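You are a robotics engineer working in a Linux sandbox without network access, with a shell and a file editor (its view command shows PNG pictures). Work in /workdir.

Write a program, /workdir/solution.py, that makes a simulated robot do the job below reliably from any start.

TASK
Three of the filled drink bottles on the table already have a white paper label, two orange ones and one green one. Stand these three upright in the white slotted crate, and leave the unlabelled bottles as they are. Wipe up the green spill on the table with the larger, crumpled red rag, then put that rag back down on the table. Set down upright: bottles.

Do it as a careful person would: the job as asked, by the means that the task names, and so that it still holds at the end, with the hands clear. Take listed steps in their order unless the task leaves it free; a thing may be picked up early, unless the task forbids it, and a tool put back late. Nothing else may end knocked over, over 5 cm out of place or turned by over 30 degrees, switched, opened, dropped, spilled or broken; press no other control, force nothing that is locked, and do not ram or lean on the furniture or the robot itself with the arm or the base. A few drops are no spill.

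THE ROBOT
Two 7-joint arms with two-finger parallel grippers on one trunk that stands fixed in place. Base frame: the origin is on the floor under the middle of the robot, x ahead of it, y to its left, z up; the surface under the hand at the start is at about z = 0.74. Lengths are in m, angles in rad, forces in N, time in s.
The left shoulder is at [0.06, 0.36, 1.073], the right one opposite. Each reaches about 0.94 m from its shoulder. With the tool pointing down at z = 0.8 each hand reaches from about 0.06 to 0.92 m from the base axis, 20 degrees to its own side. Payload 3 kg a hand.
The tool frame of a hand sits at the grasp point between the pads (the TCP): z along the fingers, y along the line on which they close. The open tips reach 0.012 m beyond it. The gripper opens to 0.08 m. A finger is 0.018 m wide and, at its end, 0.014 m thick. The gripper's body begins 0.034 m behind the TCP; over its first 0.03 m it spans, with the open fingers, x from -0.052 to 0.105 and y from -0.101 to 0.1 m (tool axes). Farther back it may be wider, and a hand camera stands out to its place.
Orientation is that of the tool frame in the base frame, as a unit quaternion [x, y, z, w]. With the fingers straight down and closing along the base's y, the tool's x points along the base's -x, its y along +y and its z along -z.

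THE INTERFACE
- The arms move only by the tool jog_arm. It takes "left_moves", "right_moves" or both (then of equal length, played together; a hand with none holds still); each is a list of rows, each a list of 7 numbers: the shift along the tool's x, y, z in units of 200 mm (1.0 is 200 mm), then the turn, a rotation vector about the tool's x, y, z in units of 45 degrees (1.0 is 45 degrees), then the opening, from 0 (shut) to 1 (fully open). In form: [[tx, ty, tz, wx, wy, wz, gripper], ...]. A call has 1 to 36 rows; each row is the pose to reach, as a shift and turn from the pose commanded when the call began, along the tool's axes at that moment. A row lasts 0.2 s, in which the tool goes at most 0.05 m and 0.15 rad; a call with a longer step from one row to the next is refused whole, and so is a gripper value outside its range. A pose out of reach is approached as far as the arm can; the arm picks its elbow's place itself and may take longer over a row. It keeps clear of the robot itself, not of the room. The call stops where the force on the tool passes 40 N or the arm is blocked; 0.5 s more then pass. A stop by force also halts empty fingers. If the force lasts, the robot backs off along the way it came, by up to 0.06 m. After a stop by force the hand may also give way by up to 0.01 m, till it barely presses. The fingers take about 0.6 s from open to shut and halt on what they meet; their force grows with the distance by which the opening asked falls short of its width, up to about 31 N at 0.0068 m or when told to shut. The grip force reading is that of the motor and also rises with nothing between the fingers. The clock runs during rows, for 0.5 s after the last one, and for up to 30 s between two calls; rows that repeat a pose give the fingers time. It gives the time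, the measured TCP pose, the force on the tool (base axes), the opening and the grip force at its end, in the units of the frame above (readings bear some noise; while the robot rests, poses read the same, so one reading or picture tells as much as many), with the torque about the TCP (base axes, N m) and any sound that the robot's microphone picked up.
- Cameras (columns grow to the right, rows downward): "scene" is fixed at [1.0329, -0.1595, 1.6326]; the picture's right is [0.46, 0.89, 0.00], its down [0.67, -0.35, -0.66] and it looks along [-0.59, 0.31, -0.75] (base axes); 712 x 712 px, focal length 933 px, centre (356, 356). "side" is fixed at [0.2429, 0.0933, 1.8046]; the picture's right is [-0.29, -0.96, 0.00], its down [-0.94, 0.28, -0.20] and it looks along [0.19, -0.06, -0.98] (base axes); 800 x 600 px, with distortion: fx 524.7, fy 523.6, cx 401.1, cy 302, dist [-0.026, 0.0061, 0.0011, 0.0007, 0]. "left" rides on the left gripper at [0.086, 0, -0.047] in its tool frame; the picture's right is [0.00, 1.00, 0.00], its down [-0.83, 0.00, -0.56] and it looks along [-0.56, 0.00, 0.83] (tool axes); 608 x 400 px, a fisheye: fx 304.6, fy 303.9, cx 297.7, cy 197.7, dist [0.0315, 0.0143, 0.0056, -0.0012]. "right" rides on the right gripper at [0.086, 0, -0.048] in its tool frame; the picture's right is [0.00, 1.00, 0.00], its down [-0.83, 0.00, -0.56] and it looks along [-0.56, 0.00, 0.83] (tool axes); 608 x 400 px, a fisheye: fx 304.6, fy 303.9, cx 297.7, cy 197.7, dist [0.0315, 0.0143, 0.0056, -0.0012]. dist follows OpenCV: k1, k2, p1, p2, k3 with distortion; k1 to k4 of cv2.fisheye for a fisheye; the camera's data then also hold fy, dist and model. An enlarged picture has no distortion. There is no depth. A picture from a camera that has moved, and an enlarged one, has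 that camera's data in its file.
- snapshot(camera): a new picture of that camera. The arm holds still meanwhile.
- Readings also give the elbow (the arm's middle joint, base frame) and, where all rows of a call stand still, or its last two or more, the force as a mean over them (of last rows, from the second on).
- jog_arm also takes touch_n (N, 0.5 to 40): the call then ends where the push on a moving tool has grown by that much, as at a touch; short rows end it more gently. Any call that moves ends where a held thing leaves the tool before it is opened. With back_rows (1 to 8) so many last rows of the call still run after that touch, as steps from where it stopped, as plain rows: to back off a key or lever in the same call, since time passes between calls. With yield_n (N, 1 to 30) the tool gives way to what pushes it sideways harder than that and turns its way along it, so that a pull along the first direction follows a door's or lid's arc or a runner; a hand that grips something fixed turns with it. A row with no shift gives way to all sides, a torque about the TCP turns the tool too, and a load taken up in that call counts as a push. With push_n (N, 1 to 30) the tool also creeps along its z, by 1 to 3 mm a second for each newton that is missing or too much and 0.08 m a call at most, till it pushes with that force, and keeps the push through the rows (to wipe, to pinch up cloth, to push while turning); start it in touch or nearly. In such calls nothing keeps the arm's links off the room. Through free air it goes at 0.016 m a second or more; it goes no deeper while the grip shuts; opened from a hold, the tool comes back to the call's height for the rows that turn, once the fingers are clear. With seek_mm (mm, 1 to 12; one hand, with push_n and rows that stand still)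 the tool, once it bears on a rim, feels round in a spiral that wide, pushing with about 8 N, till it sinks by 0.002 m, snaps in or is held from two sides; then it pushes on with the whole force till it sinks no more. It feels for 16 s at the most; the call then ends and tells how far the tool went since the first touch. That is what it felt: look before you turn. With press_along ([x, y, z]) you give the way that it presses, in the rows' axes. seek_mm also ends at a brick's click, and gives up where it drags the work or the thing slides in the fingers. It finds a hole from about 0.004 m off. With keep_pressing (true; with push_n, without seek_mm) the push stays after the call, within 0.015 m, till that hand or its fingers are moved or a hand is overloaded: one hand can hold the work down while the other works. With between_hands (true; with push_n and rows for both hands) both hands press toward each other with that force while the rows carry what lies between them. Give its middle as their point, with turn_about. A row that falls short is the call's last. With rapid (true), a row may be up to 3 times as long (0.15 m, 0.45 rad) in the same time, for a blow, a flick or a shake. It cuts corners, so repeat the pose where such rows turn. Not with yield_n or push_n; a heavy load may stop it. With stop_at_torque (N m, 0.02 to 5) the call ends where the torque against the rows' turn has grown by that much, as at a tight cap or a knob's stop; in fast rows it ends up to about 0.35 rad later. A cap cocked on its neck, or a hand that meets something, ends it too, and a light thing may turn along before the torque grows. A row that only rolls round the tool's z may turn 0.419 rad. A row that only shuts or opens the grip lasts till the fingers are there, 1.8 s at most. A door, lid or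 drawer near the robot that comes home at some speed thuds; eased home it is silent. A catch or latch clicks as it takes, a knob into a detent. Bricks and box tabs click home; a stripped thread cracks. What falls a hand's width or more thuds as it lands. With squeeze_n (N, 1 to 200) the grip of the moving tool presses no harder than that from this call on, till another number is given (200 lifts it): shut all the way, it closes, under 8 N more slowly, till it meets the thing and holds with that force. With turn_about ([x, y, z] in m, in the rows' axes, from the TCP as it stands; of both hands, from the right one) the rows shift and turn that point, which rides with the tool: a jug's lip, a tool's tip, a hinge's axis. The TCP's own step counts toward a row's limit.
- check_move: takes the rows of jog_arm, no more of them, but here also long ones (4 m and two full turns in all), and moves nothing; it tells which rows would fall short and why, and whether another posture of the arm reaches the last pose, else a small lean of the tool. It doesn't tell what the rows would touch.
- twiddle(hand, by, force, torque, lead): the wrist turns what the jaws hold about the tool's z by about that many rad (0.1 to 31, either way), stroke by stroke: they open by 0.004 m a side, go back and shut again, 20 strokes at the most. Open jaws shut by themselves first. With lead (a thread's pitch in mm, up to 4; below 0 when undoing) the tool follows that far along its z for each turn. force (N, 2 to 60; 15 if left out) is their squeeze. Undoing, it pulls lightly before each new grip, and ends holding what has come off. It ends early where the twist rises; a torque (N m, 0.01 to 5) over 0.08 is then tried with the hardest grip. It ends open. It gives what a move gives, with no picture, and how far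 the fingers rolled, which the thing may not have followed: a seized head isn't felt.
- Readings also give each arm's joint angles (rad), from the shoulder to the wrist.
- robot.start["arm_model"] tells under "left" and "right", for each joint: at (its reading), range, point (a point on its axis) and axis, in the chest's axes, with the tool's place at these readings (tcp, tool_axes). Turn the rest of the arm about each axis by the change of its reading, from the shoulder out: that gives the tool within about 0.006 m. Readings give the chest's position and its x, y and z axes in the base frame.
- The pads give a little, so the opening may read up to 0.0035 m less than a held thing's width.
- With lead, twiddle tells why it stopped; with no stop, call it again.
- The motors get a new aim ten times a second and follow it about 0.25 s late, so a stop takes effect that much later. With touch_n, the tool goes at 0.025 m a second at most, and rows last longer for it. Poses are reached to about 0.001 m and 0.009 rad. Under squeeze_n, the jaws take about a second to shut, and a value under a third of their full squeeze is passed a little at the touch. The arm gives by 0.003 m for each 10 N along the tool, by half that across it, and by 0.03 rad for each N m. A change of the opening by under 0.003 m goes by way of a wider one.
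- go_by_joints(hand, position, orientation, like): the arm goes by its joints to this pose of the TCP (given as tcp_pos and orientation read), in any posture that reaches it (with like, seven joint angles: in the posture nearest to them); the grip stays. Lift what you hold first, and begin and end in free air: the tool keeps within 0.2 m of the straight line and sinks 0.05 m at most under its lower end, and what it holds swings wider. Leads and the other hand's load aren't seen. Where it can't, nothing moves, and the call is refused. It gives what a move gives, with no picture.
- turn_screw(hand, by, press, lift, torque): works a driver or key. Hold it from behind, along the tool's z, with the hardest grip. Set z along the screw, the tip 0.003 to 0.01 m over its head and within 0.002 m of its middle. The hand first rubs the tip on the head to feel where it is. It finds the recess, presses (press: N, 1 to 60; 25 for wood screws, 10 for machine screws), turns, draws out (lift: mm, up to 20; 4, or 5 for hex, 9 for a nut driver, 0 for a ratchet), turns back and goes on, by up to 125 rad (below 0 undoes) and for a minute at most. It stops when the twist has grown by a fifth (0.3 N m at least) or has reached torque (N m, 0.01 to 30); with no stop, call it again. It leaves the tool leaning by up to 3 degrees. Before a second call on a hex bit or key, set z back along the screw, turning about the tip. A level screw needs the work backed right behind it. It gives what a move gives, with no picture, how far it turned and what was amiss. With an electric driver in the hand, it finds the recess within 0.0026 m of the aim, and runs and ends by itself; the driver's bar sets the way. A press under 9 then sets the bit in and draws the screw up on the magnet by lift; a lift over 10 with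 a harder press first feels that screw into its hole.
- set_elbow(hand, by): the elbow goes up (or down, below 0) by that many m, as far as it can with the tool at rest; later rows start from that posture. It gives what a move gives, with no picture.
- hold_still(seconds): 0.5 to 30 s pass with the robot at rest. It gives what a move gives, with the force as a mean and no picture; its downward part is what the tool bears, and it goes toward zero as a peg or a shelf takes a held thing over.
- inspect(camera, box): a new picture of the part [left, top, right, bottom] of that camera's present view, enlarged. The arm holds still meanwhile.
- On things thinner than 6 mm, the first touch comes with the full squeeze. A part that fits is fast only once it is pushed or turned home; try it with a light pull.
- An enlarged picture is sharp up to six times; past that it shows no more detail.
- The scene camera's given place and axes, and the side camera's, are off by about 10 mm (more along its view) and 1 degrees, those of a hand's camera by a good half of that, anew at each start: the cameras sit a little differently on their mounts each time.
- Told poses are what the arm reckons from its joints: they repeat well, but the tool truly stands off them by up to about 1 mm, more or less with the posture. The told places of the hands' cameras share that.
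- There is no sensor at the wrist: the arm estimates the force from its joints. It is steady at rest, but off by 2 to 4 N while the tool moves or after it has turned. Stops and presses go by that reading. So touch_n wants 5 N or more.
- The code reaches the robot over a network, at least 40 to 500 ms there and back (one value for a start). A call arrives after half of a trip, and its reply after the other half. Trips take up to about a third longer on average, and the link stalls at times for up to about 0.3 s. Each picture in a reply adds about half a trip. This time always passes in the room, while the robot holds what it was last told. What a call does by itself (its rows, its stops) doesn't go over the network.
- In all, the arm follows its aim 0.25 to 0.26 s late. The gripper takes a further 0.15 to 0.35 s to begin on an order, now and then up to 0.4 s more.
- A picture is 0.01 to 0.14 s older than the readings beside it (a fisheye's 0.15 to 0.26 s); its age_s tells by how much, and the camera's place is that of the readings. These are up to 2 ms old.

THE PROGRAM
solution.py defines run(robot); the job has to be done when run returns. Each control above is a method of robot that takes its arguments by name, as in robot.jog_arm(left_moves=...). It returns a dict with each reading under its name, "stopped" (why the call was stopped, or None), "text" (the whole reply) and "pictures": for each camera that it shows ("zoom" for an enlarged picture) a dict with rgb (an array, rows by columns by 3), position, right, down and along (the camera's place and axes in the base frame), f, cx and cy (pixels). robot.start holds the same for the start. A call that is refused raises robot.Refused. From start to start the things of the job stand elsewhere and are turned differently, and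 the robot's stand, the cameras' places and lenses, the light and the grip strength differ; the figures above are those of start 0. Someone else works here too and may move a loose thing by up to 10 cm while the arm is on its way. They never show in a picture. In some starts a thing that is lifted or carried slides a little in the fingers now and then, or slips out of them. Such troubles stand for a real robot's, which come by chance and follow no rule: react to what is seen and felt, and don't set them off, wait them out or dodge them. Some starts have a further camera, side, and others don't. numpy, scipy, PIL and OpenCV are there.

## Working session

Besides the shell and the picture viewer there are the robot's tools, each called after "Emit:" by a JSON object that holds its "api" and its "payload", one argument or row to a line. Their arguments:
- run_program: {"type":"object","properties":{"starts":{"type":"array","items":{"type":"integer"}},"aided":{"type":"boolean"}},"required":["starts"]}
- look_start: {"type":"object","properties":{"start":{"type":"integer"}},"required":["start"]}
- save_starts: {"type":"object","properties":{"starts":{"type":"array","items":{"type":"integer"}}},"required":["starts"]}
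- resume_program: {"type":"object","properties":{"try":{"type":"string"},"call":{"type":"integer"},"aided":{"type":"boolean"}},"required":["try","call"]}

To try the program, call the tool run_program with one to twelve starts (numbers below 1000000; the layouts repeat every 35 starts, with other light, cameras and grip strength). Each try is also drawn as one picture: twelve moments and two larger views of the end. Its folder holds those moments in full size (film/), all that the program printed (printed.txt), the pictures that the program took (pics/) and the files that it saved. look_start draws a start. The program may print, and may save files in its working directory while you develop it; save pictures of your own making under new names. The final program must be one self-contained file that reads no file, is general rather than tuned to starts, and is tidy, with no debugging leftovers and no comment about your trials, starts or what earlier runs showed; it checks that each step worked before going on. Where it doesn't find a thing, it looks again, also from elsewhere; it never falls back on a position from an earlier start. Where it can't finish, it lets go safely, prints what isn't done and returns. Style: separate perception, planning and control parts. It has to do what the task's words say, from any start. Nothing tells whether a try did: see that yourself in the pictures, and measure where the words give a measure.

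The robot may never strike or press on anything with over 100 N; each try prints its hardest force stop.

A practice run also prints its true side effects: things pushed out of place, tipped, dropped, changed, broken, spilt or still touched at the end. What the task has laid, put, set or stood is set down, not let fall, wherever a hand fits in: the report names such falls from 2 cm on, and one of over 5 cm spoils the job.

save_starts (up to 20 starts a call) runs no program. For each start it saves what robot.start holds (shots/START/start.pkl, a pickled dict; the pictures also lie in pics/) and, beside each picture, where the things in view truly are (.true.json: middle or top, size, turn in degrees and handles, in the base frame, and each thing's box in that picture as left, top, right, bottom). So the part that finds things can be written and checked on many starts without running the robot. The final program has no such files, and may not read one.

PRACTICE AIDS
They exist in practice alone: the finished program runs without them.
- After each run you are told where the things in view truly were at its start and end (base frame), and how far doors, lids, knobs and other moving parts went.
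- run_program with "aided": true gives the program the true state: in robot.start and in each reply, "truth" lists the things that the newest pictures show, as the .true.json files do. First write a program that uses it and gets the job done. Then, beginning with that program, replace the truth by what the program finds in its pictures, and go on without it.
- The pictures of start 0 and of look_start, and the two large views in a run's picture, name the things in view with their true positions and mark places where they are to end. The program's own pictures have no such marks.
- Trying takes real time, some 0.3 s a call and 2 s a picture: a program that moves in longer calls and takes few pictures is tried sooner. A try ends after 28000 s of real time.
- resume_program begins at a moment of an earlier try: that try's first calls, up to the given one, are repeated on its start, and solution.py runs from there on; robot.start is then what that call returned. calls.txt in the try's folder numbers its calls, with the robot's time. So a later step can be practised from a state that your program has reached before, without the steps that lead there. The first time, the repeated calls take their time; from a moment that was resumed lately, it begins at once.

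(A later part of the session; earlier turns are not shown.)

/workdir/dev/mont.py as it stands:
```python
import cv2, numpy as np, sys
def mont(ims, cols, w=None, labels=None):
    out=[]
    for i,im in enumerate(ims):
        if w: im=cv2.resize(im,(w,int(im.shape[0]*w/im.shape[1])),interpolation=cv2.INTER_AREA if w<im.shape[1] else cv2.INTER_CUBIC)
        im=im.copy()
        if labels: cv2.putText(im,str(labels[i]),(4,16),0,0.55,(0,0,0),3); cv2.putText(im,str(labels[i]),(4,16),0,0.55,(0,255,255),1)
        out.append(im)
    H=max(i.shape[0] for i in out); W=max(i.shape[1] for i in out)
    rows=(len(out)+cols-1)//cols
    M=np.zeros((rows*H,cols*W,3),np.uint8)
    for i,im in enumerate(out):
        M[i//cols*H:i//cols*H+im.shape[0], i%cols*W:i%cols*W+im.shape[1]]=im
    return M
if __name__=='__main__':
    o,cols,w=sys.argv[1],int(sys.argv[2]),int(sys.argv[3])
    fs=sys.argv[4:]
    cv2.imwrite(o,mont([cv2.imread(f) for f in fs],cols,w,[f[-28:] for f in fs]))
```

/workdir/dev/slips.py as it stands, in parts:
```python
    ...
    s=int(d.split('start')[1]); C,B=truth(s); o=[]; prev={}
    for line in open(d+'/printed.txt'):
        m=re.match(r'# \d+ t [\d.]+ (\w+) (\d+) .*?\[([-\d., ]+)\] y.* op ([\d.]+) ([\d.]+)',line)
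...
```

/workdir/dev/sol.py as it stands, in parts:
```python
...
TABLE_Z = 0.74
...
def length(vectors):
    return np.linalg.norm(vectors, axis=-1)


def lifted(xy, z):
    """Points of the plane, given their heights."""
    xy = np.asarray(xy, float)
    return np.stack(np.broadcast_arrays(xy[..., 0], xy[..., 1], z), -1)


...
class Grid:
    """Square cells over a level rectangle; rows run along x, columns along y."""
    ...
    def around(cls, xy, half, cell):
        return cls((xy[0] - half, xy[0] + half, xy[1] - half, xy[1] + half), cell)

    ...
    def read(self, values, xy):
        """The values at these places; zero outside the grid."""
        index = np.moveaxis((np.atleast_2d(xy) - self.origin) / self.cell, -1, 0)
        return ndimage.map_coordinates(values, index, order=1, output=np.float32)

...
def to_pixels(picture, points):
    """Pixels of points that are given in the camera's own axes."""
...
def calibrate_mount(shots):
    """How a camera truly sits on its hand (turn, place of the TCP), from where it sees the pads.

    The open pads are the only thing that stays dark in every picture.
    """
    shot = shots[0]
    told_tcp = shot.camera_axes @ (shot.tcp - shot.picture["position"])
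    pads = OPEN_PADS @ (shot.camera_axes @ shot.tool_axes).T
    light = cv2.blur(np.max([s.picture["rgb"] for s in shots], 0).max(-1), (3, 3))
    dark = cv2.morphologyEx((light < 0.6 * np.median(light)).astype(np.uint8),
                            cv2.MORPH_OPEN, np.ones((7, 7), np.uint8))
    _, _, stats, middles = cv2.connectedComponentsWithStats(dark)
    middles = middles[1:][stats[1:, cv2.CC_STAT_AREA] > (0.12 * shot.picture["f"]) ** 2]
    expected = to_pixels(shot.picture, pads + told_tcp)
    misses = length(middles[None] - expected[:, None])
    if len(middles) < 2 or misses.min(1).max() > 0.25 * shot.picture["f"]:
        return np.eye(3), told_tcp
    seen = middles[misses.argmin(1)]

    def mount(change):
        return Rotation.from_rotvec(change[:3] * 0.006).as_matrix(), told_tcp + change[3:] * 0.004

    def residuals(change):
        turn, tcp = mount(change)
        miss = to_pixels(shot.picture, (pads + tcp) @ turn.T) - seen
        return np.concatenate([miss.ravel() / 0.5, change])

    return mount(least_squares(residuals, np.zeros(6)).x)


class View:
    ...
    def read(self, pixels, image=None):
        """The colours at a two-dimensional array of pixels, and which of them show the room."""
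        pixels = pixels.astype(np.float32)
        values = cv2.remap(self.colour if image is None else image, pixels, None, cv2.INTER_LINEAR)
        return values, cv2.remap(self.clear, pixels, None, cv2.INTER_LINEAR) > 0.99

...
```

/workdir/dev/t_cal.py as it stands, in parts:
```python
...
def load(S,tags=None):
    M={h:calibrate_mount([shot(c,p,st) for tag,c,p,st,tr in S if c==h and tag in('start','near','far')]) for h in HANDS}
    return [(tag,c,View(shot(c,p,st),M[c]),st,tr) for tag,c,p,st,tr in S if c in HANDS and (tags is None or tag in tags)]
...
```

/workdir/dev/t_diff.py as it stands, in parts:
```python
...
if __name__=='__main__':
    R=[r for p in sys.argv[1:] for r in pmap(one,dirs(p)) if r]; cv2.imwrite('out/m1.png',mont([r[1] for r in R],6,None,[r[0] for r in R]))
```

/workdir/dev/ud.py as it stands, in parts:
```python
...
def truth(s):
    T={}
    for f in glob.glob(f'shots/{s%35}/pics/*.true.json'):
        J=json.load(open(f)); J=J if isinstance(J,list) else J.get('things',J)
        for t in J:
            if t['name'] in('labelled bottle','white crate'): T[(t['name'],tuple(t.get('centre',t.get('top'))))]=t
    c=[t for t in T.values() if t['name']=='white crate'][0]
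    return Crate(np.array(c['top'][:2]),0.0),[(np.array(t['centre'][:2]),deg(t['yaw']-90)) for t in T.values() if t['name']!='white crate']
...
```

```bash
cd /workdir; cat > dev/sp3.py <<'E'
from ud import *
def pic(f):
    p=json.load(open(f[:-4]+'.json')); p['bgr']=cv2.imread(f); return p
def top(p,xy,half=0.13,cell=0.002):
    g=Grid.around(xy,half,cell); A=np.array([p[k] for k in('right','down','along')])
    px=to_pixels(p,(lifted(g.xy,TABLE_Z)-p['position'])@A.T).astype(np.float32)
    im=cv2.remap(p['bgr'],px,None,cv2.INTER_LINEAR).astype(np.float32)[:130,:130]
    im=im/np.median(im.reshape(-1,3),0); b=cv2.GaussianBlur(im,(0,0),1.2)[25:105,25:105]
    gr=(b[...,1]-np.maximum(b[...,0],b[...,2]))/np.maximum(b[...,1],.3)
    return np.clip(im*190,0,255).astype(np.uint8),((gr>0.035)&(b[...,1]>0.5)).sum()*0.04
cols=[];ends=[];names=[]
for d in sorted(glob.glob('runs/%s_start*'%sys.argv[1]),key=lambda d:int(d.split('start')[1])%35):
    s=int(d.split('start')[1]); C,_=truth(s); xy=C.xy+[0.347-0.766,-0.16-0.222]
    P=[pic(f) for f in sorted(glob.glob(d+'/pics/*_right.png'))[1:]]
    near=lambda Q: min(Q,key=lambda p:length(np.array(p['position'][:2])-xy))
    (a,ga),(b,gb)=top(near(P[:3]),xy),top(near(P[-3:]),xy)
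    e=cv2.imread(sorted(glob.glob(d+'/film/*.png'))[-1])[:,120:520]
    cols.append(np.vstack([np.hstack([a,b]),cv2.resize(e,(260,260),interpolation=cv2.INTER_AREA),cv2.resize(P[-2]['bgr'],(260,171),interpolation=cv2.INTER_AREA)])); names.append(s)
    print(s,'green cm2 %.1f -> %.2f'%(ga,gb),'|',open(d+'/printed.txt').read().strip().replace('\n',' / '))
cv2.imwrite('out/m1.png',mont(cols,6,None,names))
E
python dev/sp3.py 019
```

```text
315 green cm2 40.6 -> 0.00 | The job is done.
1436 green cm2 36.3 -> 0.00 | The job is done.
2697 green cm2 37.9 -> 0.00 | The job is done.
4308 green cm2 40.0 -> 0.00 | The job is done.
9104 green cm2 38.3 -> 0.00 | The job is done.
18030 green cm2 38.7 -> 0.00 | The job is done.
34971 green cm2 38.2 -> 0.00 | The job is done.
70847 green cm2 39.4 -> 0.00 | The job is done.
164893 green cm2 38.6 -> 0.00 | The job is done.
286694 green cm2 38.1 -> 0.00 | The job is done.
432085 green cm2 39.9 -> 0.00 | The job is done.
945046 green cm2 37.8 -> 0.00 | The job is done.
```

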